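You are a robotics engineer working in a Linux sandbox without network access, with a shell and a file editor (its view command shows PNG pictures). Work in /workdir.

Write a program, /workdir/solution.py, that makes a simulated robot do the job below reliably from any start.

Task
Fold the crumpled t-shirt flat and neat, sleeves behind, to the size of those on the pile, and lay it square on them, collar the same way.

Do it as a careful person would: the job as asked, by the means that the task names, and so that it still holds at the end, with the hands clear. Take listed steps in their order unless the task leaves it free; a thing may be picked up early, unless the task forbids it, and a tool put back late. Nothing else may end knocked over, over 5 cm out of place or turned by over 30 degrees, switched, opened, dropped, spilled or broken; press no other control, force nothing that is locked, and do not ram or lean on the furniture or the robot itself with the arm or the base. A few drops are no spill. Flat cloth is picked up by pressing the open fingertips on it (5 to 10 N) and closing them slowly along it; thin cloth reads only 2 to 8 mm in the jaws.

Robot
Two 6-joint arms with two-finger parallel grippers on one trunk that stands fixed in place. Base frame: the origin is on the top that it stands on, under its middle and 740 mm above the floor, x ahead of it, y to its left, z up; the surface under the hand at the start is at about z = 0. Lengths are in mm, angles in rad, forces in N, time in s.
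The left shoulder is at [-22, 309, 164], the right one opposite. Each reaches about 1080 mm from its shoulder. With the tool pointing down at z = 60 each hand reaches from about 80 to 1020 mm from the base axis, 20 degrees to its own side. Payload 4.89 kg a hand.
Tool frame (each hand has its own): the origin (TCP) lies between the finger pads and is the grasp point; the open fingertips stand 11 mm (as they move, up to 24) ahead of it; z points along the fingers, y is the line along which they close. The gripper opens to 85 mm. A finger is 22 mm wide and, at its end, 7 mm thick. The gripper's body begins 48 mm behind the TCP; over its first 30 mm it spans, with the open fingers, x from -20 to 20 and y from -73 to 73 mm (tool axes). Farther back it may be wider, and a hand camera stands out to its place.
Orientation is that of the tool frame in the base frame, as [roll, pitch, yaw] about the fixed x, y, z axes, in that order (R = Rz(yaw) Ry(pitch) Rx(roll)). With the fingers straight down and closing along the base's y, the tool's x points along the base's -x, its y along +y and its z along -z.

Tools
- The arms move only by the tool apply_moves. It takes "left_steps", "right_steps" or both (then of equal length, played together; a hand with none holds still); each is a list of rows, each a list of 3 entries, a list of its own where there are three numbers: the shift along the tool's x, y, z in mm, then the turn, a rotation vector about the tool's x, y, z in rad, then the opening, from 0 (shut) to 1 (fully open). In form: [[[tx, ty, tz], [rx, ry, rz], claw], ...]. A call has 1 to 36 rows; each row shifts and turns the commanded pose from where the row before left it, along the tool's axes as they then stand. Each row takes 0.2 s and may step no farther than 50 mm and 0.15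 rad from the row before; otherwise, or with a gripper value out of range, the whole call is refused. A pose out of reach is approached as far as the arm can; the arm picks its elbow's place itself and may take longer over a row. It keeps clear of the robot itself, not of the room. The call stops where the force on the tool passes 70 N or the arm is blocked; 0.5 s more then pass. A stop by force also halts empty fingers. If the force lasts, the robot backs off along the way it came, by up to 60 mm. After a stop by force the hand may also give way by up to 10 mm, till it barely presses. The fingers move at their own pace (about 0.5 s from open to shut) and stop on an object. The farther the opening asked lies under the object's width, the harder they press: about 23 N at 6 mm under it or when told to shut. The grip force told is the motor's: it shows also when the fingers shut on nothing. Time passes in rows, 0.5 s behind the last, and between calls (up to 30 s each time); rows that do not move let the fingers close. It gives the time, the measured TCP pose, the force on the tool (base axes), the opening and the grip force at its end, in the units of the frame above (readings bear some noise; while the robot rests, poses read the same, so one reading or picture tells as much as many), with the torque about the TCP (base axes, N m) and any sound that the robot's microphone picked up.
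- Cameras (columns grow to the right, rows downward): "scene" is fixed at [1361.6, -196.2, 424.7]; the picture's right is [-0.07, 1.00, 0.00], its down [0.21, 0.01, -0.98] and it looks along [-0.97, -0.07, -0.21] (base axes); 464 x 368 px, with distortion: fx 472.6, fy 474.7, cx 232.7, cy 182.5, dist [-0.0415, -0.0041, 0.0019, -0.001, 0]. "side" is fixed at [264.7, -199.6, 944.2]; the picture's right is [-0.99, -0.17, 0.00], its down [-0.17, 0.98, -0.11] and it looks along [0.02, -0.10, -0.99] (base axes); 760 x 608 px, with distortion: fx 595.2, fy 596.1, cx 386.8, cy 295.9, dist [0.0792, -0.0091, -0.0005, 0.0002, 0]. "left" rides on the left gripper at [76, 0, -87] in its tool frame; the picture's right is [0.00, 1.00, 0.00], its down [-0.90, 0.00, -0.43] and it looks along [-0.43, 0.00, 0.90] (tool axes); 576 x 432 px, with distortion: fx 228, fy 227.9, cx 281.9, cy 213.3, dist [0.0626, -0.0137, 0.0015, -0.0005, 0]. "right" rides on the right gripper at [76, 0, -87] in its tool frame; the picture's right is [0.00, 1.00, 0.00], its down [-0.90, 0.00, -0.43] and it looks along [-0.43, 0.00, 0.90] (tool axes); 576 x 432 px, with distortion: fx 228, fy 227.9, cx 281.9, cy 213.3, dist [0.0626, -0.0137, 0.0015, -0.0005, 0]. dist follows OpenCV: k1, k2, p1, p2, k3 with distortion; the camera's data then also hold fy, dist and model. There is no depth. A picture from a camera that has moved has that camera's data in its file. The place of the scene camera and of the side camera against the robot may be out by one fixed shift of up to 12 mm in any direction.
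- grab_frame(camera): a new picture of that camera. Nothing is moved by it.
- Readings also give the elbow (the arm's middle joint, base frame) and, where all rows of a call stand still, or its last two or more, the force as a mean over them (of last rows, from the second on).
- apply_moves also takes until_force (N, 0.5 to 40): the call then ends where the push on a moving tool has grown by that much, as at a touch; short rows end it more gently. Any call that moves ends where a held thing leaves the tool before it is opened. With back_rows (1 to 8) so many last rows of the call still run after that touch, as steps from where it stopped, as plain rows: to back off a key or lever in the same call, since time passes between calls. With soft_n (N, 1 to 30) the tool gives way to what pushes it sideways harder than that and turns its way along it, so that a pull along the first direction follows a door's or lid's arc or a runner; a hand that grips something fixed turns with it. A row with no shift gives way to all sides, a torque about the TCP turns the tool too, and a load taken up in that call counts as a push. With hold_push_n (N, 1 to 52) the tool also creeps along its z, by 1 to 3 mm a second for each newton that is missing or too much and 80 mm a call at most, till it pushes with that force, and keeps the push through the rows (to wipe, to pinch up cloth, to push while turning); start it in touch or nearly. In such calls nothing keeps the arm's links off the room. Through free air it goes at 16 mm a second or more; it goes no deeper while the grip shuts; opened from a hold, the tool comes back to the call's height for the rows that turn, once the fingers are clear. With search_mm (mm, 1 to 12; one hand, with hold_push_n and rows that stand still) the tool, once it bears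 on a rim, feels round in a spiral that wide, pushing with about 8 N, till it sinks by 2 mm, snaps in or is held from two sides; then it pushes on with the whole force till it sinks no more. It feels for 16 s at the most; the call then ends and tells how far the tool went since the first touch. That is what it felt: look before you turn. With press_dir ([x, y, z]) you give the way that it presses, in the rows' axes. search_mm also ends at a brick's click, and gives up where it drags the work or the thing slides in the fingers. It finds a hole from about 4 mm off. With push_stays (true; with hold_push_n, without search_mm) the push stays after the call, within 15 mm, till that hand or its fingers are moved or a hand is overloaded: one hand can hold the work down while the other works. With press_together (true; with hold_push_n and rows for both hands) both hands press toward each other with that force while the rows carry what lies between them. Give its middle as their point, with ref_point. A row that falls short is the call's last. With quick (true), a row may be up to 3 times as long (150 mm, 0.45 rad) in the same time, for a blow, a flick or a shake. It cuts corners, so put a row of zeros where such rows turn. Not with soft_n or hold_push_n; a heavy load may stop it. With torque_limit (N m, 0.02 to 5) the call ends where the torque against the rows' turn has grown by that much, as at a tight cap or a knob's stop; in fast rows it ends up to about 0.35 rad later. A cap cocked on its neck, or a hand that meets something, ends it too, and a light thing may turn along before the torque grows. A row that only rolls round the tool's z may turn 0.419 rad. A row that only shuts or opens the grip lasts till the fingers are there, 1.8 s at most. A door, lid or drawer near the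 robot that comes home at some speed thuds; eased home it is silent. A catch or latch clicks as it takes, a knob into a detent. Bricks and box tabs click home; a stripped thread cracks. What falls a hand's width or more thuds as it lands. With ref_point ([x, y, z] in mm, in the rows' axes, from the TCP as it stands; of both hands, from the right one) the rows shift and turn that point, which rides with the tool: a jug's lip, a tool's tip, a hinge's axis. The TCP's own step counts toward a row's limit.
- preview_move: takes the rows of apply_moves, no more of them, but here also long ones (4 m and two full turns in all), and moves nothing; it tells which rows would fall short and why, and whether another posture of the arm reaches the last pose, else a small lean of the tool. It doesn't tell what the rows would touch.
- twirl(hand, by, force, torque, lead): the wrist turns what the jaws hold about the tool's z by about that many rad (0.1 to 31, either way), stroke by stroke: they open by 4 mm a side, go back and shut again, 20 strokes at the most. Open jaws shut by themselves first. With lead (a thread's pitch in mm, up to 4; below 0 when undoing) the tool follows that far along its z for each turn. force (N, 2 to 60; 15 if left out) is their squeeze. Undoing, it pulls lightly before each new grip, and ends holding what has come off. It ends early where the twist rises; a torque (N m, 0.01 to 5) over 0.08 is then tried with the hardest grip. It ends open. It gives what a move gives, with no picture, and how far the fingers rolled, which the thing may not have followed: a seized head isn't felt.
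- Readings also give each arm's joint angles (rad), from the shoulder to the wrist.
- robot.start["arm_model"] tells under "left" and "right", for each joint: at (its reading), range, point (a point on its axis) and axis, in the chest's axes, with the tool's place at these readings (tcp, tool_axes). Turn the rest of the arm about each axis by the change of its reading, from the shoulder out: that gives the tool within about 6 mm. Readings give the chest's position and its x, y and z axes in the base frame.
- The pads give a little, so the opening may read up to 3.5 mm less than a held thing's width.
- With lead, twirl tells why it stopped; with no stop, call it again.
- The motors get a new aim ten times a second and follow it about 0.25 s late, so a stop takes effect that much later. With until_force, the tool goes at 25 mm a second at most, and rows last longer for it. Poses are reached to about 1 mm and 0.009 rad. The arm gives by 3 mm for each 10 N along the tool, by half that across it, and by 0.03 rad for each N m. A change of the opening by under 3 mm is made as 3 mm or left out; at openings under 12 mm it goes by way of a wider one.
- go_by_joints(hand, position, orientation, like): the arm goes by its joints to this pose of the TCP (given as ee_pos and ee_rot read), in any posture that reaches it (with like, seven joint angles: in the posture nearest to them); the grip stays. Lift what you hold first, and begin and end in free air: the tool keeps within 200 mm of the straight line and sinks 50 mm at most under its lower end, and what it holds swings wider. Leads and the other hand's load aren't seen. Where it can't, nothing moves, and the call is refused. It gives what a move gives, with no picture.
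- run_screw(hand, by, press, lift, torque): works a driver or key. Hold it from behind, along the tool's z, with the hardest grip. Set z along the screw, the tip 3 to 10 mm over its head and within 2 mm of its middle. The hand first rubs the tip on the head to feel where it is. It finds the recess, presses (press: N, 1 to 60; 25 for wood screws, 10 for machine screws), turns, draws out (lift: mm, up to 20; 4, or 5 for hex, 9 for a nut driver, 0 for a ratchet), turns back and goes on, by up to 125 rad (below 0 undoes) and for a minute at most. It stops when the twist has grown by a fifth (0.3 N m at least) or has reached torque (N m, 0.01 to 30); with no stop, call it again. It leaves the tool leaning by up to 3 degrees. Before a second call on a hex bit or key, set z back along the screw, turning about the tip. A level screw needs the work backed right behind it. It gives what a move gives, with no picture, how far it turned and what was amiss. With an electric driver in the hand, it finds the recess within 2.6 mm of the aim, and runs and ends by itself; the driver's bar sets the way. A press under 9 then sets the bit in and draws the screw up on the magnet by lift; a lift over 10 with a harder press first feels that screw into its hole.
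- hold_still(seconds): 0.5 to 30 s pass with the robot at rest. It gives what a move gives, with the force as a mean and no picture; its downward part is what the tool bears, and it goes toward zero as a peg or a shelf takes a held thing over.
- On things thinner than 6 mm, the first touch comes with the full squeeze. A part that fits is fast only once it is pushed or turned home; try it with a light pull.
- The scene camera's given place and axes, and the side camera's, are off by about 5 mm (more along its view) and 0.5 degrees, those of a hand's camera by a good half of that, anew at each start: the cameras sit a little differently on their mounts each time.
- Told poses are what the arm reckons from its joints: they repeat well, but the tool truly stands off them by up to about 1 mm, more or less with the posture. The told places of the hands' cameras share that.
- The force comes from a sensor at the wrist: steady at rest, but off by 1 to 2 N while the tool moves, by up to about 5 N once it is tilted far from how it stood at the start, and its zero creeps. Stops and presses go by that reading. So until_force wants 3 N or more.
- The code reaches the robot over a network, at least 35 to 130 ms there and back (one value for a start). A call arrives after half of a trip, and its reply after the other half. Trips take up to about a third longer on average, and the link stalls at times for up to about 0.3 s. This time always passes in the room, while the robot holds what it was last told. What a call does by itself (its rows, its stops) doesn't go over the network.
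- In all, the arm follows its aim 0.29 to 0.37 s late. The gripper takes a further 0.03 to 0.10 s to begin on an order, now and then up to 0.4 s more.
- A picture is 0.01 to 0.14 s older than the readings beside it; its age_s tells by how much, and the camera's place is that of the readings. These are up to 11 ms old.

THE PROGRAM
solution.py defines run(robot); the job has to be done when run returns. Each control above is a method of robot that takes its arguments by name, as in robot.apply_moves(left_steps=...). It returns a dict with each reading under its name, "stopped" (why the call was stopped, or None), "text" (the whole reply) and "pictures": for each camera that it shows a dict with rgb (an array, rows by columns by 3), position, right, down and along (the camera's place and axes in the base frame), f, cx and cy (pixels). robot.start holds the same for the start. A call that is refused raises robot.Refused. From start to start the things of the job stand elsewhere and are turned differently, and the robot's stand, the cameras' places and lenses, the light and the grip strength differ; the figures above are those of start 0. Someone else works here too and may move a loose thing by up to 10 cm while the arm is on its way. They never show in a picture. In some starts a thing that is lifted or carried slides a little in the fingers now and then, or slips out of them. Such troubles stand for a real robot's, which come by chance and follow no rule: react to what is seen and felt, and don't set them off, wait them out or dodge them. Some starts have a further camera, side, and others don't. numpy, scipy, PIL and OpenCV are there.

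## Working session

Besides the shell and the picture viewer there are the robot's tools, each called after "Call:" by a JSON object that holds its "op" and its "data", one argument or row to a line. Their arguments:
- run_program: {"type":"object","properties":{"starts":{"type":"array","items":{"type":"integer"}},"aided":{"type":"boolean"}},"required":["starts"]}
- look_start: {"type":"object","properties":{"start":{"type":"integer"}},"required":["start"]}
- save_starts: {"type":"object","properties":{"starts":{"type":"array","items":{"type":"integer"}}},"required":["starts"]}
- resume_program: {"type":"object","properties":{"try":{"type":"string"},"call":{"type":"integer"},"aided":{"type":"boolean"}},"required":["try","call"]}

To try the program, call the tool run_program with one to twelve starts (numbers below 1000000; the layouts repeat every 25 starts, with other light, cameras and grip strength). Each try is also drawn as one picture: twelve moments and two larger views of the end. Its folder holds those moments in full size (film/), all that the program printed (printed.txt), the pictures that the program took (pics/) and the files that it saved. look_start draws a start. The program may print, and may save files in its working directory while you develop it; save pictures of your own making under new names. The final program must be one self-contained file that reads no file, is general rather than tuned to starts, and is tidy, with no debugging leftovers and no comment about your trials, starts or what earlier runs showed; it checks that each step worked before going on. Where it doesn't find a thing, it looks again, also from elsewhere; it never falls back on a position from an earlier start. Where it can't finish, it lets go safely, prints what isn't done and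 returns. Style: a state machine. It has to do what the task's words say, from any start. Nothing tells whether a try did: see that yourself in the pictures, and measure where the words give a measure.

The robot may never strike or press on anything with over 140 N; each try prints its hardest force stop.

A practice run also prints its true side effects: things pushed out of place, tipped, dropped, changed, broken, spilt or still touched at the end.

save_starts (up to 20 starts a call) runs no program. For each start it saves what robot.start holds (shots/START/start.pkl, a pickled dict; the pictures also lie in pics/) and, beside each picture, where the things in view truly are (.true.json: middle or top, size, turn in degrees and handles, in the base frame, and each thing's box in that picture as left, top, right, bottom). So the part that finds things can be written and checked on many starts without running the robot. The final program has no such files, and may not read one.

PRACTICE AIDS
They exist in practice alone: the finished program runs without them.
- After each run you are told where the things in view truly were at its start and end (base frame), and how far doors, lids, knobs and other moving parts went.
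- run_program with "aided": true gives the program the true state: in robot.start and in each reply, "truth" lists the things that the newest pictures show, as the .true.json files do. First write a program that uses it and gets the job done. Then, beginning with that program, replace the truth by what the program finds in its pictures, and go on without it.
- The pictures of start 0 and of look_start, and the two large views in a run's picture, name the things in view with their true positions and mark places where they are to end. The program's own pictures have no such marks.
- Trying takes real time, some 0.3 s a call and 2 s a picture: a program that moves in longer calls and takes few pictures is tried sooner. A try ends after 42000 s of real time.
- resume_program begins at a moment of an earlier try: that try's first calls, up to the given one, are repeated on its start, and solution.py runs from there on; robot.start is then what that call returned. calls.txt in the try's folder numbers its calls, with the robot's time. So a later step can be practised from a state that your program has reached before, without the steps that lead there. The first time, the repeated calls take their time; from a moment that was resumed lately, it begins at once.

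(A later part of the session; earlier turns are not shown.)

```bash
cd /workdir; ls; wc -l src/*.py tools/*.py; cat src/core.py
```

```text
pics
runs
shots
solution.py
src
start0
tools
view
   59 src/base0.py
  334 src/core.py
  298 src/core_old.py
   87 src/dev.py
   16 src/e1.py
   34 src/e2.py
   18 src/e3.py
  104 src/e4.py
   26 src/e5.py
  403 src/job.py
  222 src/see.py
   27 tools/geo.py
   41 tools/kin.py
   40 tools/lib.py
  109 tools/mock.py
   18 tools/sheet.py
   13 tools/show.py
    8 tools/t7.py
    9 tools/t8.py
   20 tools/t9.py
 1886 total
import math
from collections import namedtuple

import cv2
import numpy as np
from scipy.spatial.transform import Rotation

HANDS = ("left", "right")
QUARTER = math.pi / 2
UP = np.array([0.0, 0.0, 1.0])


# ---------------------------------------------------------------- geometry

def unit(v):
    v = np.asarray(v, float)
    return v / max(np.linalg.norm(v), 1e-9)


def dist(a, b):
    return float(np.linalg.norm(np.asarray(a, float)[:2] - np.asarray(b, float)[:2]))


def heading(v):
    return math.atan2(v[1], v[0])


def direction(angle):
    return np.array([math.cos(angle), math.sin(angle)])


def wrap(angle, period=2 * math.pi):
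    return (angle + period / 2) % period - period / 2


def tool_axes(pose):
    """A pose is x, y, z, yaw and the lean (x, y) of the fingers out of straight down."""
    lean = Rotation.from_rotvec([pose[5], -pose[4], 0.0])
    return (lean * Rotation.from_euler("z", pose[3])).as_matrix() @ np.diag([-1.0, 1.0, -1.0])


def pose_of(position, axes, near_yaw):
    z = axes[:, 2]
    lean = unit(z[:2]) * math.acos(np.clip(-z[2], -1, 1))
    upright = Rotation.from_rotvec([-lean[1], lean[0], 0.0]).as_matrix() @ axes
    yaw = near_yaw + wrap(heading(-upright[:, 0]) - near_yaw)
    return np.r_[position, yaw, lean]


def clearance(limbs, others):
    """The smallest gap between two sets of capsules."""
    (a, ra), (b, rb) = ((np.concatenate([np.linspace(p, q, 9) for p, q, _ in group]),
                         np.repeat([radius for _, _, radius in group], 9)) for group in (limbs, others))
    return float((np.linalg.norm(a[:, None] - b, axis=2) - ra[:, None] - rb).min())


# ---------------------------------------------------------------- the robot

class Stopped(Exception):
    """A move ended early: the cloth slipped out, or an arm met something."""


class Arm:
    """The build of one arm, its readings, and the pose and opening that it was last told."""
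    UPPER, FORE, LINK, OFFSET, WRIST = 425.0, 392.0, 100.0, 133.0, 242.0
    NEAREST, SPAN = 280.0, 790.0
    LEANS = np.array([(x, y) for x in range(-36, 37) for y in range(-36, 37) if math.hypot(x, y) <= 36]) * 0.04

    def __init__(self, name, start):
        self.name = name
        self.base = np.array(start["arm_model"][name]["point"][0]) + start["chest position"]
        self.side = np.sign(self.base[1])
        self.opening, self.holding = 1.0, False
        self.read(start)
        self.pose = pose_of(self.position, self.turn, 0.0)

    def read(self, reply):
        self.position = np.array(reply[self.name + "_ee_pos"], float)
        self.turn = Rotation.from_euler("xyz", reply[self.name + "_ee_rot"]).as_matrix()
        self.force = np.array(reply[self.name + "_contact_force"], float)
        self.width = reply[self.name + "_width"]

    def plane(self, wrist):
        """The heading of the arm's plane, and how far along it a wrist place lies."""
        x, y = wrist[..., 0] - self.base[0], wrist[..., 1] - self.base[1]
        radius = np.maximum(np.hypot(x, y), self.OFFSET + 1)
        return np.arctan2(y, x) + self.side * np.arcsin(self.OFFSET / radius), np.sqrt(radius ** 2 - self.OFFSET ** 2)

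    def limbs(self, pose=None):
        """The arm as capsules (end, end, radius), as it stands or at a pose."""
        tcp, (x, y, z) = (self.position, self.turn.T) if pose is None else (pose[:3], tool_axes(pose).T)
        base, wrist = self.base, tcp - self.WRIST * z
        ahead = np.r_[direction(self.plane(wrist)[0]), 0]
        out = self.side * np.cross(ahead, UP)
        link = self.side * unit(np.cross(out, z))
        knee = wrist - self.OFFSET * out - self.LINK * link
        span = np.linalg.norm(knee - base)
        rise = math.atan2(knee[2] - base[2], (knee - base) @ ahead)
        rise += math.acos(np.clip((self.UPPER ** 2 + span ** 2 - self.FORE ** 2) / (2 * self.UPPER * span), -1, 1))
        elbow = base + self.UPPER * (math.cos(rise) * ahead + math.sin(rise) * UP)
        return [(base * [1, 1, 0], base + 20 * UP, 78), (base, base + 163 * out, 68),
                (base + 138 * out, elbow + 138 * out, 60), (elbow + 163 * out, elbow + 7 * out, 68),
                (elbow + 7 * out, knee + 7 * out, 50), (knee - 13 * out, knee + self.OFFSET * out, 52),
                (wrist - 120 * link, wrist, 52), (wrist - 25 * z, tcp - 90 * z, 52),
                (tcp - 90 * z + 76 * x, tcp - 90 * z, 30), (tcp - 60 * z - 45 * y, tcp - 60 * z + 45 * y, 32),
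                (tcp - 60 * z, tcp + 10 * z, 15 + self.width / 2)]

    def reaches(self, place, leans, slack=0.0):
        """For each lean of the tool, whether the arm gets to the place clear of its own base."""
        angle = np.maximum(np.linalg.norm(leans, axis=-1), 1e-6)
        z = np.stack([leans[..., 0] * np.sin(angle) / angle, leans[..., 1] * np.sin(angle) / angle, -np.cos(angle)], -1)
        wrist = np.asarray(place, float) - self.WRIST * z
        plane, far = self.plane(wrist)
        ahead = z[..., 0] * np.cos(plane) + z[..., 1] * np.sin(plane)
        outward = np.arctan2(ahead, -z[..., 2])
        span = np.hypot(far - self.LINK * np.cos(outward), wrist[..., 2] - self.base[2] - self.LINK * np.sin(outward))
        nearest = self.NEAREST - np.interp(place[2], [300, 600], [0, 90])
        return ((np.hypot(far, self.OFFSET) > nearest - slack) & (span < self.SPAN + slack)
                & (np.hypot(ahead, z[..., 2]) > 0.45))

    def lean_for(self, place, along=None, prefer=(0.0, 0.0), slack=0.0):
        """The lean nearest to the preferred one, best along a given line, that reaches a place."""
        prefer = np.asarray(prefer, float)
        if self.reaches(place, prefer, slack):
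            return prefer
        leans = self.LEANS[self.reaches(place, self.LEANS, slack)]
        if not len(leans):
            return unit(np.asarray(place[:2]) - self.base[:2]) * 1.2
        cost = np.linalg.norm(leans - prefer, axis=1)
        if along is not None:
            cost += 2.5 * np.abs((leans - prefer) @ [-along[1], along[0]])
        return leans[np.argmin(cost)]

    def at(self, place, yaw=None, along=None, prefer=(0.0, 0.0)):
        return np.r_[place, self.pose[3] if yaw is None else yaw, self.lean_for(place, along, prefer)]

    def can_roll(self, pose):
        return abs(self.plane(pose[:3] - self.WRIST * tool_axes(pose)[:, 2])[0] - pose[3]) < 2.85

    def way(self, begin, end, count):
        """Evenly spaced poses from one to another, leaning where the straight way is out of reach."""
        poses = np.linspace(begin, end, count + 1)
        knots = np.linspace(begin, end, 7)
        if not all(self.reaches(knot[:3], knot[4:], 15.0) for knot in knots[1:-1]):
            for knot in knots[1:-1]:
                knot[4:] = self.lean_for(knot[:3], prefer=knot[4:], slack=5.0)
            for axis in (4, 5):
                poses[:, axis] = np.interp(np.linspace(0, 6, count + 1), range(7), knots[:, axis])
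        return poses


class Rig:
    """Both arms: straight moves, the fingers and the hands' cameras."""

    def __init__(self, robot):
        self.robot = robot
        self.arm = {hand: Arm(hand, robot.start) for hand in HANDS}

    def __getitem__(self, hand):
        return self.arm[hand]

    def play(self, rows, **options):
        reply = self.robot.apply_moves(**{hand + "_steps": r for hand, r in rows.items()}, **options)
        for arm in self.arm.values():
            arm.read(reply)
            arm.holding = arm.opening == 0 and arm.width > 0.8
        return reply["stopped"]

    def resync(self, hands, always=False):
        for hand in hands:
            arm = self.arm[hand]
            if Rotation.from_matrix(arm.turn.T @ tool_axes(arm.pose)).magnitude() > 0.06:
                arm.pose = pose_of(arm.position, arm.turn, arm.pose[3])
            elif always or np.linalg.norm(arm.position - arm.pose[:3]) > 9:
                arm.pose = np.r_[arm.position, arm.pose[3:]]

    def tracks(self, paths, paces):
        """The poses of each row, the hands keeping step from one pose of their paths to the next."""
        track = {hand: [self.arm[hand].pose] for hand in paths}
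        most = 0.27 if max(paces) > 50 else 0.12
        for k, pace in enumerate(paces):
            ends = {hand: np.asarray(path[min(k, len(path) - 1)], float) for hand, path in paths.items()}
            least = max(np.linalg.norm((end - track[hand][-1])[:3]) / pace for hand, end in ends.items())
            for count in range(max(math.ceil(least), 1), 99):
                legs = {hand: self.arm[hand].way(track[hand][-1], end, count) for hand, end in ends.items()}
                steps = np.concatenate([np.diff(leg, axis=0) for leg in legs.values()])
                if np.hypot(steps[:, 3], np.linalg.norm(steps[:, 4:], axis=1)).max() < most:
                    break
            for hand, leg in legs.items():
                track[hand] += list(leg[1:])
        return track

    def move(self, paths, pace=48.0, opening=None, **options):
        """Moves the hands together through their poses, at so many mm a row."""
        paces = np.broadcast_to(pace, max(len(path) for path in paths.values()))
        track, rows = self.tracks(paths, paces), {}
        for hand, poses in track.items():
            if opening is not None:
                self.arm[hand].opening = opening
            axes = [tool_axes(pose) for pose in poses]
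            rows[hand] = [[(axes[i].T @ (poses[i + 1] - poses[i])[:3]).tolist(),
                           Rotation.from_matrix(axes[i].T @ axes[i + 1]).as_rotvec().tolist(), self.arm[hand].opening]
                          for i in range(len(poses) - 1)]
        if max(paces) > 50:
            options["quick"] = True
        for first in range(0, len(next(iter(rows.values()))), 36):
            stopped = self.play({hand: r[first:first + 36] for hand, r in rows.items()}, **options)
            for hand in paths:
                arm, poses = self.arm[hand], track[hand][first:first + 37]
                arm.pose = min(poses, key=lambda p: np.linalg.norm(p[:3] - arm.position)) if stopped else poses[-1]
            self.resync(paths, always=bool(stopped))
            if stopped:
                raise Stopped(stopped)

    def fingers(self, hands, opening, **options):
        for hand in hands:
            self.arm[hand].opening = opening
        self.play({hand: [[[0, 0, 0], [0, 0, 0], opening]] for hand in hands}, **options)
        self.resync(hands, always=bool(options))

    def picture(self, camera):
        return View(self.robot.grab_frame(camera=camera)["pictures"][camera], camera, self.arm)


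# ---------------------------------------------------------------- pictures

class View:
    """One picture of a hand's camera, with what of it is hidden by the robot."""

    def __init__(self, picture, camera, arms):
        self.rgb = np.asarray(picture["rgb"])
        self.place = np.array(picture["position"], float)
        self.axes = np.array([picture[k] for k in ("right", "down", "along")], float)
        self.focal = np.array([picture["f"], picture.get("fy", picture["f"])], float)
        self.centre = np.array([picture["cx"], picture["cy"]], float)
        self.lens = list(picture.get("dist", [0.0] * 5))
        self.clear = np.ones(self.rgb.shape[:2], np.uint8)
        for hand, arm in arms.items():
            self.hide(arm.limbs()[:5] if hand == camera else arm.limbs())
        tips = arms[camera].position + 27 * arms[camera].turn[:, 2] + 14 * arms[camera].turn[:, 0]
        self.clear[int(self.project(tips)[1]):] = 0

    def hide(self, limbs):
        circle = np.array([direction(a) for a in np.linspace(0, 2 * math.pi, 12, endpoint=False)])
        for a, b, radius in limbs:
            for ball in np.linspace(a, b, int(np.linalg.norm(b - a) / 25) + 2):
                ray = ball - self.place
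                far = np.linalg.norm(ray)
                if far < 1.1 * radius:
                    continue
                side = unit(np.cross(ray, self.axes[0] + 0.01))
                ring = ball + circle @ [side, np.cross(unit(ray), side)] * radius / math.sqrt(1 - (radius / far) ** 2)
                u, v, ok = self.project(ring)
                if ok.sum() >= 3:
                    cv2.fillConvexPoly(self.clear, cv2.convexHull(np.c_[u, v][ok].astype(np.int32)), 0)

    def project(self, points):
        local = (np.asarray(points, np.float32) - self.place.astype(np.float32)) @ self.axes.T.astype(np.float32)
        depth = np.maximum(local[..., 2], 1.0)
        x, y = local[..., 0] / depth, local[..., 1] / depth
        r2 = np.minimum(x * x + y * y, 4.0)
        k1, k2, p1, p2, k3 = self.lens
        gain = 1 + r2 * (k1 + r2 * (k2 + r2 * k3))
        u = (x * gain + 2 * p1 * x * y + p2 * (r2 + 2 * x * x)) * float(self.focal[0]) + float(self.centre[0])
        v = (y * gain + 2 * p2 * x * y + p1 * (r2 + 2 * y * y)) * float(self.focal[1]) + float(self.centre[1])
        return u, v, (local[..., 2] > 1) & (x * x + y * y < 36)


class Plan:
    """Pictures laid together as seen from straight above, at one height; colours are relative to the table's."""
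    LOW, HIGH, CELL = np.array([-100.0, -1020.0]), (800.0, 620.0), 2.0

    def __init__(self, views, z=4.0):
        xs, ys = (np.arange(a, b, self.CELL, dtype=np.float32) for a, b in zip(self.LOW, self.HIGH))
        grid = np.stack(np.broadcast_arrays(xs[:, None], ys[None, :], np.float32(z)), -1)
        self.xy = grid[..., :2]
        best = np.zeros(grid.shape[:2], np.float32)
        self.colour = np.zeros(grid.shape, np.float32)
        for view in views:
            u, v, ok = view.project(grid)
            u, v = np.where(ok, u, -9).astype(np.float32), v.astype(np.float32)
            seen = cv2.remap(view.clear, u, v, cv2.INTER_NEAREST) > 0
            seen &= (u > 2) & (v > 2) & (u < view.rgb.shape[1] - 3) & (v < view.rgb.shape[0] - 3)
            if seen.sum() < 500:
                continue
            colour = cv2.remap(cv2.GaussianBlur(view.rgb.astype(np.float32), (0, 0), 0.6) + 6, u, v, cv2.INTER_LINEAR)
            samples = colour[seen][::7]
            colour /= np.median(samples[samples.sum(1) >= np.percentile(samples.sum(1), 75)], axis=0)
            ray = grid - view.place.astype(np.float32)
            worth = seen * np.abs(ray[..., 2]) * 1e6 / np.einsum("ijk,ijk->ij", ray, ray) ** 1.5
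            better = worth > best
            best[better], self.colour[better] = worth[better], colour[better]
        self.seen = best > 0
        self.tint = np.log((self.colour[..., 2] + 1e-3) / (self.colour[..., 0] + 1e-3))
        self.blue = cv2.morphologyEx((self.tint > 0.5).astype(np.uint8), cv2.MORPH_OPEN, disc(1))

    def places(self, pixels):
        return self.LOW + np.asarray(pixels, float).reshape(-1, 2)[:, ::-1] * self.CELL

    def pixels(self, places):
        return np.round((np.asarray(places, float).reshape(-1, 2) - self.LOW)[:, ::-1] / self.CELL).astype(np.int32)

    def sample(self, image, places):
        columns, rows = np.clip(self.pixels(places), 0, np.array(image.shape[1::-1]) - 1).T
        return image[rows, columns]

    def front_edge(self):
        """How far ahead the table ends."""
        table = self.seen & (np.abs(self.tint) < 0.17) & (self.colour[..., 1] > 0.62)
        table = cv2.morphologyEx(table.astype(np.uint8), cv2.MORPH_OPEN, disc(4))
        columns = np.flatnonzero(table.any(0))
        last = len(table) - 1 - np.argmax(table[::-1, columns], axis=0)
        return float(self.LOW[0] + self.CELL * np.percentile(last, 70))


def disc(radius):
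    return cv2.getStructuringElement(cv2.MORPH_ELLIPSE, (2 * radius + 1, 2 * radius + 1))


def signed_distance(inside):
    """The distance to a mask's border in cells, below zero within it."""
    within, without = (cv2.distanceTransform(m.astype(np.uint8), cv2.DIST_L2, 5) for m in (inside > 0, inside == 0))
    return np.where(inside > 0, 0.5 - within, without - 0.5).astype(np.float32)


def patches(mask, least):
    """The mask's connected parts with their holes filled, the largest first."""
    contours = cv2.findContours(mask.astype(np.uint8), cv2.RETR_EXTERNAL, cv2.CHAIN_APPROX_NONE)[0]
    contours = sorted((c for c in contours if cv2.contourArea(c) * Plan.CELL ** 2 > least), key=cv2.contourArea)
    return [cv2.fillPoly(np.zeros(mask.shape, np.uint8), [c], 1) for c in contours[::-1]]


def rim(mask):
    return max(cv2.findContours(mask, cv2.RETR_EXTERNAL, cv2.CHAIN_APPROX_NONE)[0], key=len)[:, 0]
```

```bash
cd /workdir; cat src/see.py
```

```text
class Outline:
    """A t-shirt's outline, flat or folded down to a size: u across from the middle, v down from the collar's tips."""
    LENGTH, HALF = 660.0, 236.0
    SIDE = np.array([(0, 17), (45, 12), (78, 0), (93, 18), (206, 68), (365, 185), (277, 307), (HALF, 283), (HALF, LENGTH)])
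    CELL, LOW = 4.0, np.array([-1000.0, -700.0])
    AROUND = np.stack(np.meshgrid(*[[0, -1, 1]] * 3), -1).reshape(-1, 3) * [1 / 280, 1, 1]

    def __init__(self, width=None, length=LENGTH):
        side = self.SIDE if width is None else np.r_[self.SIDE[:4], [(width / 2, self.top(width / 2)), (width / 2, length)]]
        self.corners = np.r_[side, side[:0:-1] * [-1, 1]]
        inside = np.zeros((2000, 2000), np.uint8)
        cv2.fillPoly(inside, [np.round(self.corners - self.LOW).astype(np.int32)], 1)
        self.field = np.ascontiguousarray(signed_distance(inside)[::int(self.CELL), ::int(self.CELL)])

    def outside(self, u, v):
        """How far points lie outside the outline; below zero within it."""
        column, row = (((np.atleast_2d(w) - low) / self.CELL).astype(np.float32) for w, low in zip((u, v), self.LOW))
        return cv2.remap(self.field, column, row, cv2.INTER_LINEAR, borderMode=cv2.BORDER_REPLICATE)

    @classmethod
    def top(cls, u):
        return float(np.interp(abs(u), cls.SIDE[:6, 0], cls.SIDE[:6, 1]))

    @staticmethod
    def material(poses, spots):
        """The (u, v) of spots; a pose is the shirt's turn and the (u, v) of the spots' origin."""
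        turn, u, v = (np.reshape(poses, (-1, 3))[:, k, None].astype(np.float32) for k in range(3))
        a, b = np.asarray(spots, np.float32).reshape(-1, 2).T
        return u + b * np.cos(turn) + a * np.sin(turn), v + b * np.sin(turn) - a * np.cos(turn)

    @staticmethod
    def spots(pose, points):
        du, dv = (np.reshape(points, (-1, 2)) - pose[1:]).T
        return np.c_[du * math.sin(pose[0]) - dv * math.cos(pose[0]), du * math.cos(pose[0]) + dv * math.sin(pose[0])]

    def settle(self, pose, spots, weights, stiffness=0.0, steps=(8, 6, 4, 3, 2, 1, 1)):
        """The pose near a given one that best lays the outline on spots of a border."""
        first = pose
        for step in steps:
            tries = pose + self.AROUND * step
            costs = np.minimum(np.abs(self.outside(*self.material(tries, spots))), 10 + 2 * step) @ weights
            pose = tries[np.argmin(costs / weights.sum() + stiffness * np.abs(tries - first) @ [280, 1, 1])]
        return pose


class Frame:
    """Axes on the table: a along a line, b to its right."""

    def __init__(self, origin, along):
        self.origin, self.along = np.asarray(origin, float), unit(along)
        self.across = self.along[::-1] * [1, -1]

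    def local(self, places):
        return (np.reshape(places, (-1, 2)) - self.origin) @ np.array([self.along, self.across]).T

    def world(self, spots):
        return self.origin + np.reshape(spots, (-1, 2)) @ np.array([self.along, self.across])


class Sight:
    """What one look shows of the loose shirt: where it lies, and where the table is bare."""

    def __init__(self, plan, cloth, known):
        self.plan, self.cloth = plan, cloth
        self.bare = known & (1 - cloth)
        self.gap = signed_distance(cloth) * plan.CELL
        self.middle = plan.xy[cloth > 0].mean(0)
        self.rim = plan.places(rim(cloth))
        self.border = self.rim[plan.sample(cv2.erode(known | cloth, disc(3)), self.rim) > 0]
        self.area = float(cloth.sum()) * plan.CELL ** 2

    def depth(self, places):
        return -self.plan.sample(self.gap, places)

    def inward(self, place, depth):
        """The nearest place that lies so deep within the cloth, and the way in."""
        deep = self.plan.xy[self.gap <= -min(depth, -self.gap.min())]
        grip = deep[np.argmin(np.linalg.norm(deep - place, axis=1))].astype(float)
        cloth = self.plan.xy[self.cloth > 0]
        return grip, heading(cloth[np.linalg.norm(cloth - grip, axis=1) < 90].mean(0) - place)

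    def print_area(self, corners):
        """How much print shows on the cloth within some corners."""
        zone = cv2.fillConvexPoly(np.zeros_like(self.cloth), self.plan.pixels(corners), 1) > 0
        return float((zone & (self.gap < -8) & (self.plan.tint < 0.5) & self.plan.seen).sum()) * self.plan.CELL ** 2


FLAT = Outline()
Grip = namedtuple("Grip", "point place cost")


class Lay:
    """The outline fitted to a shirt that lies folded over once, along the line that it was held by."""
    MIRROR = np.array([[1, 1], [1, -1]])

    def __init__(self, sight, held):
        self.sight = sight
        self.crease = self.find_crease(held)
        sparse = np.zeros(sight.cloth.shape, bool)
        sparse[::18, ::18] = True
        groups = [sight.border[::max(1, len(sight.border) // 130)], sight.plan.xy[sparse & (sight.gap < -12)],
                  sight.plan.xy[sparse & (sight.bare > 0) & (sight.gap > 12) & (sight.gap < 170)]]
        groups = [spots[spots[:, 1] > 18] for spots in map(self.crease.local, groups)]
        self.kind = np.concatenate([np.full(len(spots), k) for k, spots in enumerate(groups)])
        self.spots = np.concatenate(groups)
        self.held = self.crease.local(held) * [1, 0]
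        nearest = np.linalg.norm(self.spots[:, None] - self.held, axis=2).min(1)
        weights = np.interp(nearest, [100, 220], [0.3, 1.0]) * np.array([1.0, 0.5, 0.5])[self.kind]
        self.weights = (weights / max(weights[self.kind == 0].sum(), 1)).astype(np.float32)
        self.halves, self.misfit = self.search() if len(groups[0]) > 20 else (np.zeros((2, 3)), 9.0)

    def find_crease(self, held):
        crease = Frame(np.mean(held, axis=0), np.subtract(*held))
        for band in (70, 25, 10):
            a, b = crease.local(self.sight.border).T
            on = (np.abs(a) < dist(*held) / 2 - 50) & (np.abs(b) < band)
            if on.sum() > 30:
                slope, offset = np.polyfit(a[on], b[on], 1)
                crease = Frame(crease.origin + offset * crease.across, crease.along + slope * crease.across)
        return crease

    def misfits(self, halves, cap, step=1):
        """How badly each pair of poses, for the half as it lies and the half folded over, explains the sight."""
        spots, kind = self.spots[::step], self.kind[::step]
        out = np.minimum(*(FLAT.outside(*FLAT.material(halves[:, k], spots * self.MIRROR[k])) for k in (0, 1)))
        wrong = np.maximum(out * (kind != 2), -out * (kind != 1))
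        loose = np.clip(FLAT.outside(*FLAT.material(halves.mean(1), self.held)) - 30, 0, 100).sum(1)
        apart = np.abs(halves[:, 0] - halves[:, 1]) @ [280, 1, 1]
        return np.minimum(wrong, cap) @ self.weights[::step] * step / cap + loose / 400 + apart / 1000

    def search(self):
        grid = np.meshgrid(np.radians(np.arange(-180, 180, 6)), np.arange(0, 250, 25), np.arange(50, 660, 25))
        halves = np.stack(grid, -1).reshape(-1, 1, 3).repeat(2, axis=1)
        halves = halves[np.argsort(self.misfits(halves, 45, 2))]
        moves = np.concatenate([Outline.AROUND[:, None] * np.array(which)[:, None] for which in ((1, 1), (1, 0), (0, 1))])
        for step, cap, keep in ((14, 40, 120), (12, 35, 100), (10, 30, 70), (8, 30, 50), (8, 25, 30), (6, 25, 20),
                                (6, 25, 12), (4, 25, 8), (4, 25, 5), (3, 25, 3), (2, 25, 2), (2, 25, 1), (1, 25, 1)):
            tries = halves[:keep, None] + moves * step
            costs = self.misfits(tries.reshape(-1, 2, 3), cap).reshape(len(tries), -1)
            halves = tries[range(len(tries)), costs.argmin(1)][np.argsort(costs.min(1))]
        return halves[0], float(costs.min())

    def half_of(self, point):
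        return int(sum(FLAT.spots(pose, point)[0, 1] for pose in self.halves) < 0)

    def place(self, point):
        half = self.half_of(point)
        return self.crease.world(FLAT.spots(self.halves[half], point) * self.MIRROR[half])[0]

    def locate(self, point):
        """Where a point near the shirt's rim lies by the border round it, and how much of that border bears it out."""
        half = self.half_of(point)
        pose = self.halves[half]
        spots = self.crease.local(self.sight.border)
        spots = spots[spots[:, 1] > 18] * self.MIRROR[half]
        weights = np.exp(-np.sum((spots - FLAT.spots(pose, point)) ** 2, axis=1) / 130 ** 2) + 1e-6
        centre = FLAT.spots(pose, point)[0]
        pose = FLAT.settle(np.r_[pose[0], point], spots - centre, weights, 0.06)
        support = (np.abs(FLAT.outside(*FLAT.material(pose, spots - centre))[0]) < 7) @ weights * Plan.CELL / 230
        return self.crease.world((FLAT.spots(pose, point) + centre) * self.MIRROR[half])[0], support

    def grip(self, point):
        """A pinch at a point of the shirt, if nothing but that part of it would be caught."""
        place, support = self.locate(point)
        a, b = self.crease.local(place)[0]
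        other = 1 - self.half_of(point)
        covered = FLAT.outside(*FLAT.material(self.halves[other], [a, b] * self.MIRROR[other]))[0, 0] < 12
        if b < 50:
            inside = self.sight.inward(place, 15)[0]
            return Grip(point, inside, 70 + dist(inside, place)) if dist(inside, place) < 45 else None
        if covered or support < 0.35 or self.sight.depth(place)[0] < 4:
            return None
        return Grip(point, place, 60 * max(0.0, 0.7 - support))

    def crease_at(self, v):
        """How far from the shirt's middle the crease runs, at a height; the larger half counts."""
        turn, u, at = self.halves[int(self.halves[0, 1] > 0)]
        return abs(u - (v - at) * math.tan(turn))

    def lies_lengthwise(self):
        """Whether the crease runs down one side of the shirt, with the collar to the left."""
        return self.misfit < 0.35 and abs(wrap(self.halves[:, 0].mean())) < 0.25 and abs(self.halves[:, 1].mean()) > 80

    def far_side(self):
        return 1 if self.halves[:, 1].mean() < 0 else -1

    def face_up(self):
        side = self.far_side()
        return self.sight.print_area([self.place((side * u, v)) for u, v in ((-20, 120), (170, 120), (170, 300), (-20, 300))]) > 120


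class Packet:
    """A folded shirt's silhouette: its size, and axes with a from the collar's tips to the far end."""

    def __init__(self, sight, collar=None):
        middle, sides, angle = cv2.minAreaRect(sight.rim.astype(np.float32))
        along = direction(math.radians(angle) + (0 if sides[0] > sides[1] else QUARTER))
        ways = (along, -along) if collar is None else [along * -np.sign(along @ collar)]
        self.misfit, self.frame, self.width, self.length = min((self.fit(sight, middle, way) for way in ways), key=lambda f: f[0])
        a, b = self.frame.local(sight.border).T
        self.bulge = float(max(np.abs(b).max() - self.width / 2, a.max() - self.length, -a.min()))

    @staticmethod
    def fit(sight, middle, way):
        frame = Frame(middle, way)
        for _ in range(2):
            a, b = frame.local(sight.border).T
            lines = [np.polyfit(a[on], b[on], 1) for on in
                     ((side * b > 0.3 * np.ptp(b)) & (a > a.min() + 70) & (a < a.max() - 25) for side in (1, -1))]
            slope, offset = np.mean(lines, axis=0)
            frame = Frame(frame.origin + offset * frame.across, frame.along + slope * frame.across)
        width = float(lines[0][1] - lines[1][1])
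        a, b = frame.local(sight.border).T
        top = a < a.min() + 70
        top &= np.abs(b) < width / 2 - 15
        shoulders = np.median(a[top] - [Outline.top(u) for u in b[top]])
        length = float(np.median(a[(a > a.max() - 50) & (np.abs(b) < width / 2 - 25)]) - shoulders)
        frame = Frame(frame.origin + shoulders * frame.along, frame.along)
        a, b = frame.local(sight.border).T
        return float(np.abs(Outline(width, length).outside(b, a)).mean()), frame, width, length
```

```bash
cd /workdir; cat src/job.py
```

```text
# ---------------------------------------------------------------- the job

class GiveUp(Exception):
    """The job cannot be finished."""


class Job:
    """A state machine: each state does one step, checks it and returns the next state."""
    LOOKOUT = {"left": (300, -80, 560), "right": (330, -580, 560)}
    ASIDE = {"left": (420, 230, 420), "right": (380, -640, 330)}
    NEAR_LINE = 172.0
    SKEW = 0.14
    OPENING = 0.42
    MOST_STEPS = 45

    def __init__(self, robot):
        self.rig = Rig(robot)
        self.left, self.right = self.rig["left"], self.rig["right"]
        self.edge = self.pile_patch = self.pile = self.pile_top = None
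        self.sight = self.lay = self.held = self.tip = self.grips = self.span = None
        self.turning_over = False

    def run(self):
        state = self.find_pile
        for _ in range(self.MOST_STEPS):
            try:
                state = state()
            except Stopped:
                state = self.recover
            if state is None:
                return
        raise GiveUp("it took too many attempts")

    # ---- looking

    def go(self, places, yaw=0.0):
        """Lifts empty hands and takes them to places."""
        paths = {}
        for hand, place in places.items():
            arm = self.rig[hand]
            here = arm.pose[:3]
            clear = np.r_[here[:2] + 0.3 * (np.array(place[:2]) - here[:2]), max(here[2], 200)]
            paths[hand] = [arm.at(np.r_[here[:2], max(here[2], 85)], prefer=arm.pose[4:]), arm.at(clear), arm.at(place, yaw)]
            if here[2] > 180:
                paths[hand] = paths[hand][2:]
        self.rig.move(paths, pace=95)

    def views(self, places):
        self.go(places)
        return [self.rig.picture(hand) for hand in places]

    def folded_patches(self, plan):
        """The blue patches that look like a folded shirt, the squarest first."""
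        found = []
        for patch in patches(plan.blue & (plan.xy[..., 0] < self.edge + 25), 60000):
            sides = cv2.minAreaRect(rim(patch))[1]
            found.append((patch.sum() / (sides[0] * sides[1]), max(sides) / min(sides), patch))
        return [patch for fill, aspect, patch in sorted(found, key=lambda f: -f[0]) if fill > 0.86 and aspect < 1.7]

    def see_shirt(self, views, z=4.0):
        plan = Plan(views, z)
        was = plan.xy[self.pile_patch > 0].mean(0)
        for patch in self.folded_patches(plan):
            if dist(plan.xy[patch > 0].mean(0), was) < 150 and abs(patch.sum() / self.pile_patch.sum() - 1) < 0.12:
                self.pile_patch = patch
        known = (plan.seen & (plan.xy[..., 0] < self.edge - 3) & (cv2.dilate(self.pile_patch, disc(6)) == 0)).astype(np.uint8)
        found = patches(plan.blue & known, 3000)
        return Sight(plan, found[0], known) if found else None

    def measure_pile(self):
        """Feels for the pile's height and takes its outline from above."""
        middle = Plan([]).xy[self.pile_patch > 0].mean(0)
        spot = middle + [40, -30]
        self.go({"left": [*spot, 130]})
        if self.pile_top is None:
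            try:
                self.rig.move({"left": [self.left.at([*spot, 100]), self.left.at([*spot, 20])]}, pace=[48, 10], until_force=3.0)
            except Stopped:
                self.pile_top = self.left.position[2] - 19
        plan = Plan(self.views({"left": [middle[0] + 20, middle[1] - 20, 530]}), self.pile_top - 10)
        found = [patch for patch in self.folded_patches(plan) if dist(plan.xy[patch > 0].mean(0), middle) < 150]
        if not found:
            return False
        self.pile = Packet(Sight(plan, found[0], plan.seen.astype(np.uint8)))
        self.pile.length -= 12
        self.pile.width -= 4
        self.pile.frame.origin += 12 * self.pile.frame.along
        return True

    # ---- handling

    def pinch_pose(self, hand, place, yaw, z=32.0):
        return self.rig[hand].at([*place, z], yaw, along=direction(yaw))

    def pinch(self, poses):
        """Sets the open fingertips on the cloth and shuts them along it; tells whether every hand holds some."""
        paths = {}
        for hand, pose in poses.items():
            paths[hand] = [pose + [0, 0, lift, 0, 0, 0] for lift in (130, 24, 0)]
        self.rig.move(paths, pace=[95, 55, 12], opening=self.OPENING)
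        self.rig.fingers(poses, 0.0, hold_push_n=6.0)
        return all(self.rig[hand].holding for hand in poses)

    def let_go(self, hands=HANDS):
        self.rig.fingers(hands, self.OPENING)

    def carry(self, lefts, rights, pace, yaw=-QUARTER):
        self.rig.move({arm.name: [arm.at(place, yaw, along=(1, 0)) for place in places]
                       for arm, places in ((self.left, lefts), (self.right, rights))}, pace=pace)

    def tension(self):
        return float((self.right.force - self.left.force)[:2] @ unit((self.left.pose - self.right.pose)[:2])) / 2

    def stretch(self, most):
        """Draws the hands apart until the cloth between them is taut."""
        for _ in range(7):
            tension, span = self.tension(), dist(self.left.pose, self.right.pose)
            if 3.3 < tension < 11 or (tension < 11 and span > most - 5):
                return
            step = np.array([0, -18 if tension >= 11 else min(24 if tension < 2.3 else 13, (most - span) / 2), 0])
            self.carry([self.left.pose[:3] + step], [self.right.pose[:3] - step], 48)

    # ---- states

    def find_pile(self):
        for places in (self.LOOKOUT, {"left": (380, 200, 560), "right": (330, -760, 560)}):
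            plan = Plan(self.views(places))
            self.edge = plan.front_edge()
            found = self.folded_patches(plan)
            if found:
                self.pile_patch = found[0]
                break
        else:
            raise GiveUp("the pile was not found")
        if plan.xy[self.pile_patch > 0].mean(0)[1] < 100 or self.edge > 640:
            raise GiveUp("the pile or the table's free edge lies where both hands cannot work")
        if not self.measure_pile():
            return self.find_pile
        return self.survey

    def survey(self):
        """Looks at the shirt and decides what to do with it."""
        held, self.held = self.held, None
        turned_over, self.turning_over = self.turning_over, False
        self.sight = self.see_shirt(self.views(self.LOOKOUT), 4.0 if held else 20.0)
        if self.sight is None:
            self.sight = self.see_shirt(self.views({"left": (200, 0, 560), "right": (250, -780, 560)}), 20.0)
        if self.sight is None:
            raise GiveUp("the shirt is not on the table")
        self.lay = Lay(self.sight, held) if held else None
        if self.lay and self.lay.misfit < 0.45:
            if turned_over and self.near_side_is_folded():
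                return self.fold_far_side
            self.grips = self.side_grips()
            if self.grips:
                return self.take_side
        self.tip = self.best_tip()
        return self.draw_out

    def near_side_is_folded(self):
        lay = self.lay
        return (lay.lies_lengthwise() and not lay.face_up()
                and all(abs(lay.crease_at(v) - self.pile.width / 2) < 17 for v in (50, 400)))

    def side_poses(self, shoulder, hem):
        """The poses that pinch these two places across the line between them, if the arms can take them together."""
        line = wrap(heading(shoulder - hem) - QUARTER) - QUARTER
        if max(shoulder[0], hem[0]) > self.edge - 22 or shoulder[1] < -400 or dist(shoulder, hem) < 300 or abs(line + QUARTER) > 1.6:
            return None
        poses = {"left": self.pinch_pose("left", shoulder, line), "right": self.pinch_pose("right", hem, line)}
        if any(np.linalg.norm(pose[4:]) > 0.65 or not self.rig[hand].can_roll(pose) for hand, pose in poses.items()):
            return None
        return poses if clearance(self.left.limbs(poses["left"]), self.right.limbs(poses["right"])) > 35 else None

    def side_grips(self):
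        """The best pinches on one shoulder and on the hem below it: hung from them, the shirt folds along that line."""
        fold, pairs = self.pile.width / 2, []
        for side in (1, -1):
            tops = [(u, Outline.top(u) + 21) for u in (fold, fold - 30, 175, 205, 250, 300)]
            hems = [(u, Outline.LENGTH - 19) for u in (fold, fold - 30, 180, 216)] + [(216, v) for v in (600, 560, 520)]
            tops, hems = ([grip for grip in (self.lay.grip(np.array([side * u, v])) for u, v in points) if grip] for points in (tops, hems))
            for top in tops:
                for hem in hems:
                    off = abs(abs(top.point[0]) - fold) + abs(abs(hem.point[0]) - fold) + Outline.LENGTH - hem.point[1]
                    pairs.append((top.cost + hem.cost + 0.6 * off, top, hem))
        for _, top, hem in sorted(pairs, key=lambda pair: pair[0]):
            if self.side_poses(top.place, hem.place):
                return top, hem
        return None

    def best_tip(self):
        """Where to draw the shirt out by: a corner of its hem if one shows, else what sticks out most."""
        sight, places = self.sight, []
        if self.lay and self.lay.misfit < 0.62:
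            grips = [self.lay.grip(np.array([u, Outline.LENGTH - 12])) for u in (12 - Outline.HALF, Outline.HALF - 12)]
            places = [grip.place for grip in sorted(filter(None, grips), key=lambda grip: grip.cost)]
        origin = self.lay.crease.origin if self.lay else sight.middle
        reach = self.lay.crease.local(sight.rim)[:, 1] if self.lay else np.linalg.norm(sight.rim - origin, axis=1)
        for place in places + list(sight.rim[np.argsort(-reach)][::12]):
            place, inward = sight.inward(place, 19 if self.lay else 26)
            pose = self.tip_pose("right", place, inward)
            if place[0] < self.edge - 15 and place[1] < 160 and np.linalg.norm(pose[4:]) < 0.45 and dist(place, (0, 0)) > 170:
                return pose
        raise GiveUp("the shirt lies out of reach")

    def tip_pose(self, hand, place, inward):
        pose = self.pinch_pose(hand, place, wrap(inward + 1.0, math.pi) - 1.0)
        return pose if self.rig[hand].can_roll(pose) else self.pinch_pose(hand, place, pose[3] + math.pi * -np.sign(pose[3]))

    def draw_out(self):
        """Hangs the shirt from the right hand and lays it down as a rope: its tail is the part farthest from the grip."""
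        self.go({"left": self.ASIDE["left"], "right": [*self.tip[:2], 300]}, self.tip[3] / 2)
        if not self.pinch({"right": self.tip}):
            self.let_go()
            return self.survey
        return self.lay_rope

    def lay_rope(self):
        right = self.right
        rise = np.r_[(right.pose[:2] + [400, -80]) / 2, max(right.pose[2], 380)]
        self.rig.move({"left": [self.left.at(self.ASIDE["left"])],
                       "right": [right.at(rise), right.at([410, -70, 860], -QUARTER)]}, pace=80)
        self.rig.move({"right": [right.at([405, -130, 760]), right.at([400, -760, 130])]}, pace=60)
        return self.take_tail

    def take_tail(self):
        sight = self.see_shirt(self.views({"left": self.LOOKOUT["left"]}), 10.0)
        if sight is None:
            self.let_go()
            return self.survey
        tail = sight.rim[np.argmax(np.linalg.norm(sight.rim - self.right.pose[:2], axis=1))]
        place, inward = sight.inward(tail, 17)
        place[0] = min(place[0], self.edge - 18)
        if place[1] < -390:
            self.let_go()
            self.tip = self.tip_pose("right", place, inward)
            return self.draw_out
        if not self.pinch({"left": self.tip_pose("left", place, inward)}):
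            self.let_go(["left"])
            self.go({"left": self.ASIDE["left"]})
            return self.lay_rope
        self.span = (min(dist(place, self.right.pose) + 70, 660), 800)
        self.grips = None
        return self.spread

    def take_side(self):
        top, hem = self.grips
        poses = self.side_poses(top.place, hem.place)
        if not self.pinch(poses):
            self.let_go()
            self.held = list(self.lay.crease.world(self.lay.held))
            return self.survey
        length, apart = dist(top.point, hem.point), dist(top.place, hem.place)
        self.span = (apart + 12, apart + 12) if abs(length - apart) < 25 else (length - 30, length + 25)
        self.turning_over = (self.lay.lies_lengthwise() and self.lay.face_up()
                             and np.sign(top.point[0]) == self.lay.far_side())
        return self.spread

    def spread(self):
        """Hangs the shirt from both hands beyond the table's edge, and drags it back over the edge to lie flat."""
        span, most = self.span
        beyond = self.edge + 85
        middle = -300 if self.grips is None else -330
        rise = [np.r_[arm.pose[:2] + 0.25 * (np.array([beyond, middle + way * span / 2]) - arm.pose[:2]), 260]
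                for arm, way in ((self.left, 1), (self.right, -1))]
        self.rig.move({arm.name: [arm.at(place, 0.75 * arm.pose[3] - 0.25 * QUARTER),
                                  arm.at([beyond - 30, middle + way * span / 2, 570], -QUARTER, along=(1, 0))]
                       for arm, place, way in zip((self.left, self.right), rise, (1, -1))}, pace=75)
        if most > span:
            self.stretch(most)
        span = dist(self.left.pose, self.right.pose)
        line = direction(QUARTER + (self.SKEW if self.turning_over else 0))
        pile_side = self.pile.frame.origin[1] - self.pile.width / 2
        left = min(max(span - 675, -85), pile_side - 100)
        ends = [np.array([self.NEAR_LINE, -420]) + line * ((left + 420) / line[1] - back) for back in (0, span - 5)]
        paths = [[[beyond, ends[0][1] + 45 - back, 490], [beyond - 20, ends[0][1] + 45 - back, 70], [*end, 37]]
                 for end, back in zip(ends, (0, span))]
        self.carry(*paths, [70, 70, 52])
        self.let_go()
        self.held = ends
        return self.survey

    def fold_far_side(self):
        """The shirt lies on its face with the near side folded in: turns the far side and its sleeve over."""
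        lay, side, crease = self.lay, self.lay.far_side(), self.lay.crease
        for u in (285, 275, 265, 255, 245, 235):
            sleeve = lay.locate(np.array([side * u, Outline.top(u) + 26]))[0]
            if sleeve[0] < self.edge - 22:
                break
        for u in (220, 210, 200, 190):
            corner = lay.locate(np.array([side * u, Outline.LENGTH - 22]))[0]
            if corner[0] < self.edge - 22:
                break
        yaw = heading(crease.along) - math.pi
        poses = {"left": self.pinch_pose("left", sleeve, yaw), "right": self.pinch_pose("right", corner, yaw)}
        if not self.pinch(poses):
            self.let_go()
            self.held, self.turning_over = list(crease.world(lay.held)), True
            return self.survey
        paths = {}
        for hand, pose in poses.items():
            a, b = crease.local(pose[:2])[0]
            end = 2 * self.pile.width - b + self.FOLD_SLACK
            paths[hand] = [self.rig[hand].at([*crease.world([a, end + (b - end) * (1 + math.cos(t)) / 2])[0],
                                              32 + 8 * t / math.pi + 0.42 * (b - end) * math.sin(t)],
                                             prefer=crease.across * self.FOLD_LEAN * t / math.pi)
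                           for t in np.linspace(0, math.pi, 7)[1:]]
        self.rig.move(paths, pace=30)
        self.let_go()
        return self.take_shoulders

    FOLD_SLACK, FOLD_LEAN = 22.0, 0.45
    GRIP_IN, GRIP_DOWN = 26.0, 18.0

    def take_shoulders(self):
        """Checks the long strip that the shirt now is, and pinches its two shoulders."""
        self.sight = self.see_shirt(self.views(self.LOOKOUT), 8.0)
        self.strip = strip = Packet(self.sight, collar=self.lay.crease.along)
        if not self.strip_is_neat():
            self.held = list(self.lay.crease.world(self.lay.held))
            return self.survey
        self.measure_pile()
        u = strip.width / 2 - self.GRIP_IN
        self.shoulder = (u, Outline.top(strip.width / 2) + self.GRIP_DOWN)
        yaw = heading(strip.frame.along) + QUARTER
        self.go(self.LOOKOUT)
        if not self.pinch({hand: self.pinch_pose(hand, strip.frame.world([self.shoulder[1], way * u])[0], yaw)
                           for hand, way in (("left", 1), ("right", -1))}):
            self.let_go()
            return self.take_shoulders
        return self.stack

    def strip_is_neat(self):
        strip = self.strip
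        return abs(strip.width - self.pile.width) < 20 and strip.bulge < 20 and abs(strip.length - Outline.LENGTH) < 35

    END_LEAN = (0.0, 0.0)

    def pair(self, middle, z, along, prefer=((0, 0), (0, 0)), lean_along=None):
        """Poses for both hands at the shoulders' span, the line from them to the hem pointing along a heading."""
        frame = Frame(middle, direction(along))
        return [arm.at([*frame.world([0, -way * self.shoulder[0]])[0], z], along - QUARTER, lean_along, lean)
                for arm, way, lean in zip((self.left, self.right), (1, -1), prefer)]

    def stack(self):
        """Lifts the strip, sets its hem on the pile and lays the rest back over it, collar last."""
        pile, top = self.pile, self.pile_top
        along = heading(pile.frame.along)
        start = (self.left.pose[:2] + self.right.pose[:2]) / 2
        turn = self.left.pose[3] + QUARTER
        free = Outline.LENGTH - self.shoulder[1] - 18
        tuck = Outline.LENGTH - pile.length - 10
        touch = top + 24 + free + 5

        def over(a):
            return pile.frame.world([a, 0])[0]

        def play(stops, pace):
            self.rig.move(dict(zip(HANDS, zip(*stops))), pace=pace)

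        play([self.pair(start + [40, 0], 150, turn), self.pair(start + [90, 20], 380, turn - 0.15),
              self.pair([350, 70], touch + 10, (turn + along) / 2), self.pair(over(pile.length - tuck + 5), touch + 22, along)], [45, 60, 60, 40])
        self.hanging()
        end = self.shoulder[1] + 12
        radius = pile.length - end
        play([self.pair(over(pile.length - tuck + 20), touch - 8, along), self.pair(over(pile.length + 25), touch - tuck - 12, along)], [25, 35])
        self.hanging()
        play([self.pair(over(pile.length - radius * math.sin(t) * (1 - 0.1 * math.sin(2 * t))), top + 42 + radius * math.cos(t) * (1 - 0.1 * math.sin(2 * t)), along,
                        (np.array(self.END_LEAN) * t / QUARTER, (0.3 * t / QUARTER, 0)))
              for t in np.linspace(0, QUARTER, 7)[1:]], 35)
        self.let_go()
        return self.inspect

    def hanging(self):
        pass

    def inspect(self):
        middle = self.pile.frame.world([self.pile.length / 2, 0])[0]
        self.go({"left": [middle[0] + 20, middle[1] - 20, 530], "right": self.ASIDE["right"]})
        self.rig.picture("left")
        return None

    def recover(self):
        """After a slip or a stop: whatever is still held goes back on the table."""
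        self.held, self.turning_over = None, False
        holders = [arm for arm in (self.left, self.right) if arm.holding]
        if len(holders) == 2:
            self.let_go(["left"])
        elif len(holders) == 0:
            self.let_go()
            return self.survey
        else:
            self.let_go([hand for hand in HANDS if not self.rig[hand].holding])
        if self.right.holding:
            self.go({"left": self.ASIDE["left"]})
            return self.lay_rope
        self.go({"right": self.ASIDE["right"]})
        left = self.left
        self.rig.move({"left": [left.at([*left.pose[:2], max(left.pose[2], 420)]), left.at([400, -20, 780]), left.at([380, -330, 130])]}, pace=60)
        self.let_go()
        return self.survey
```

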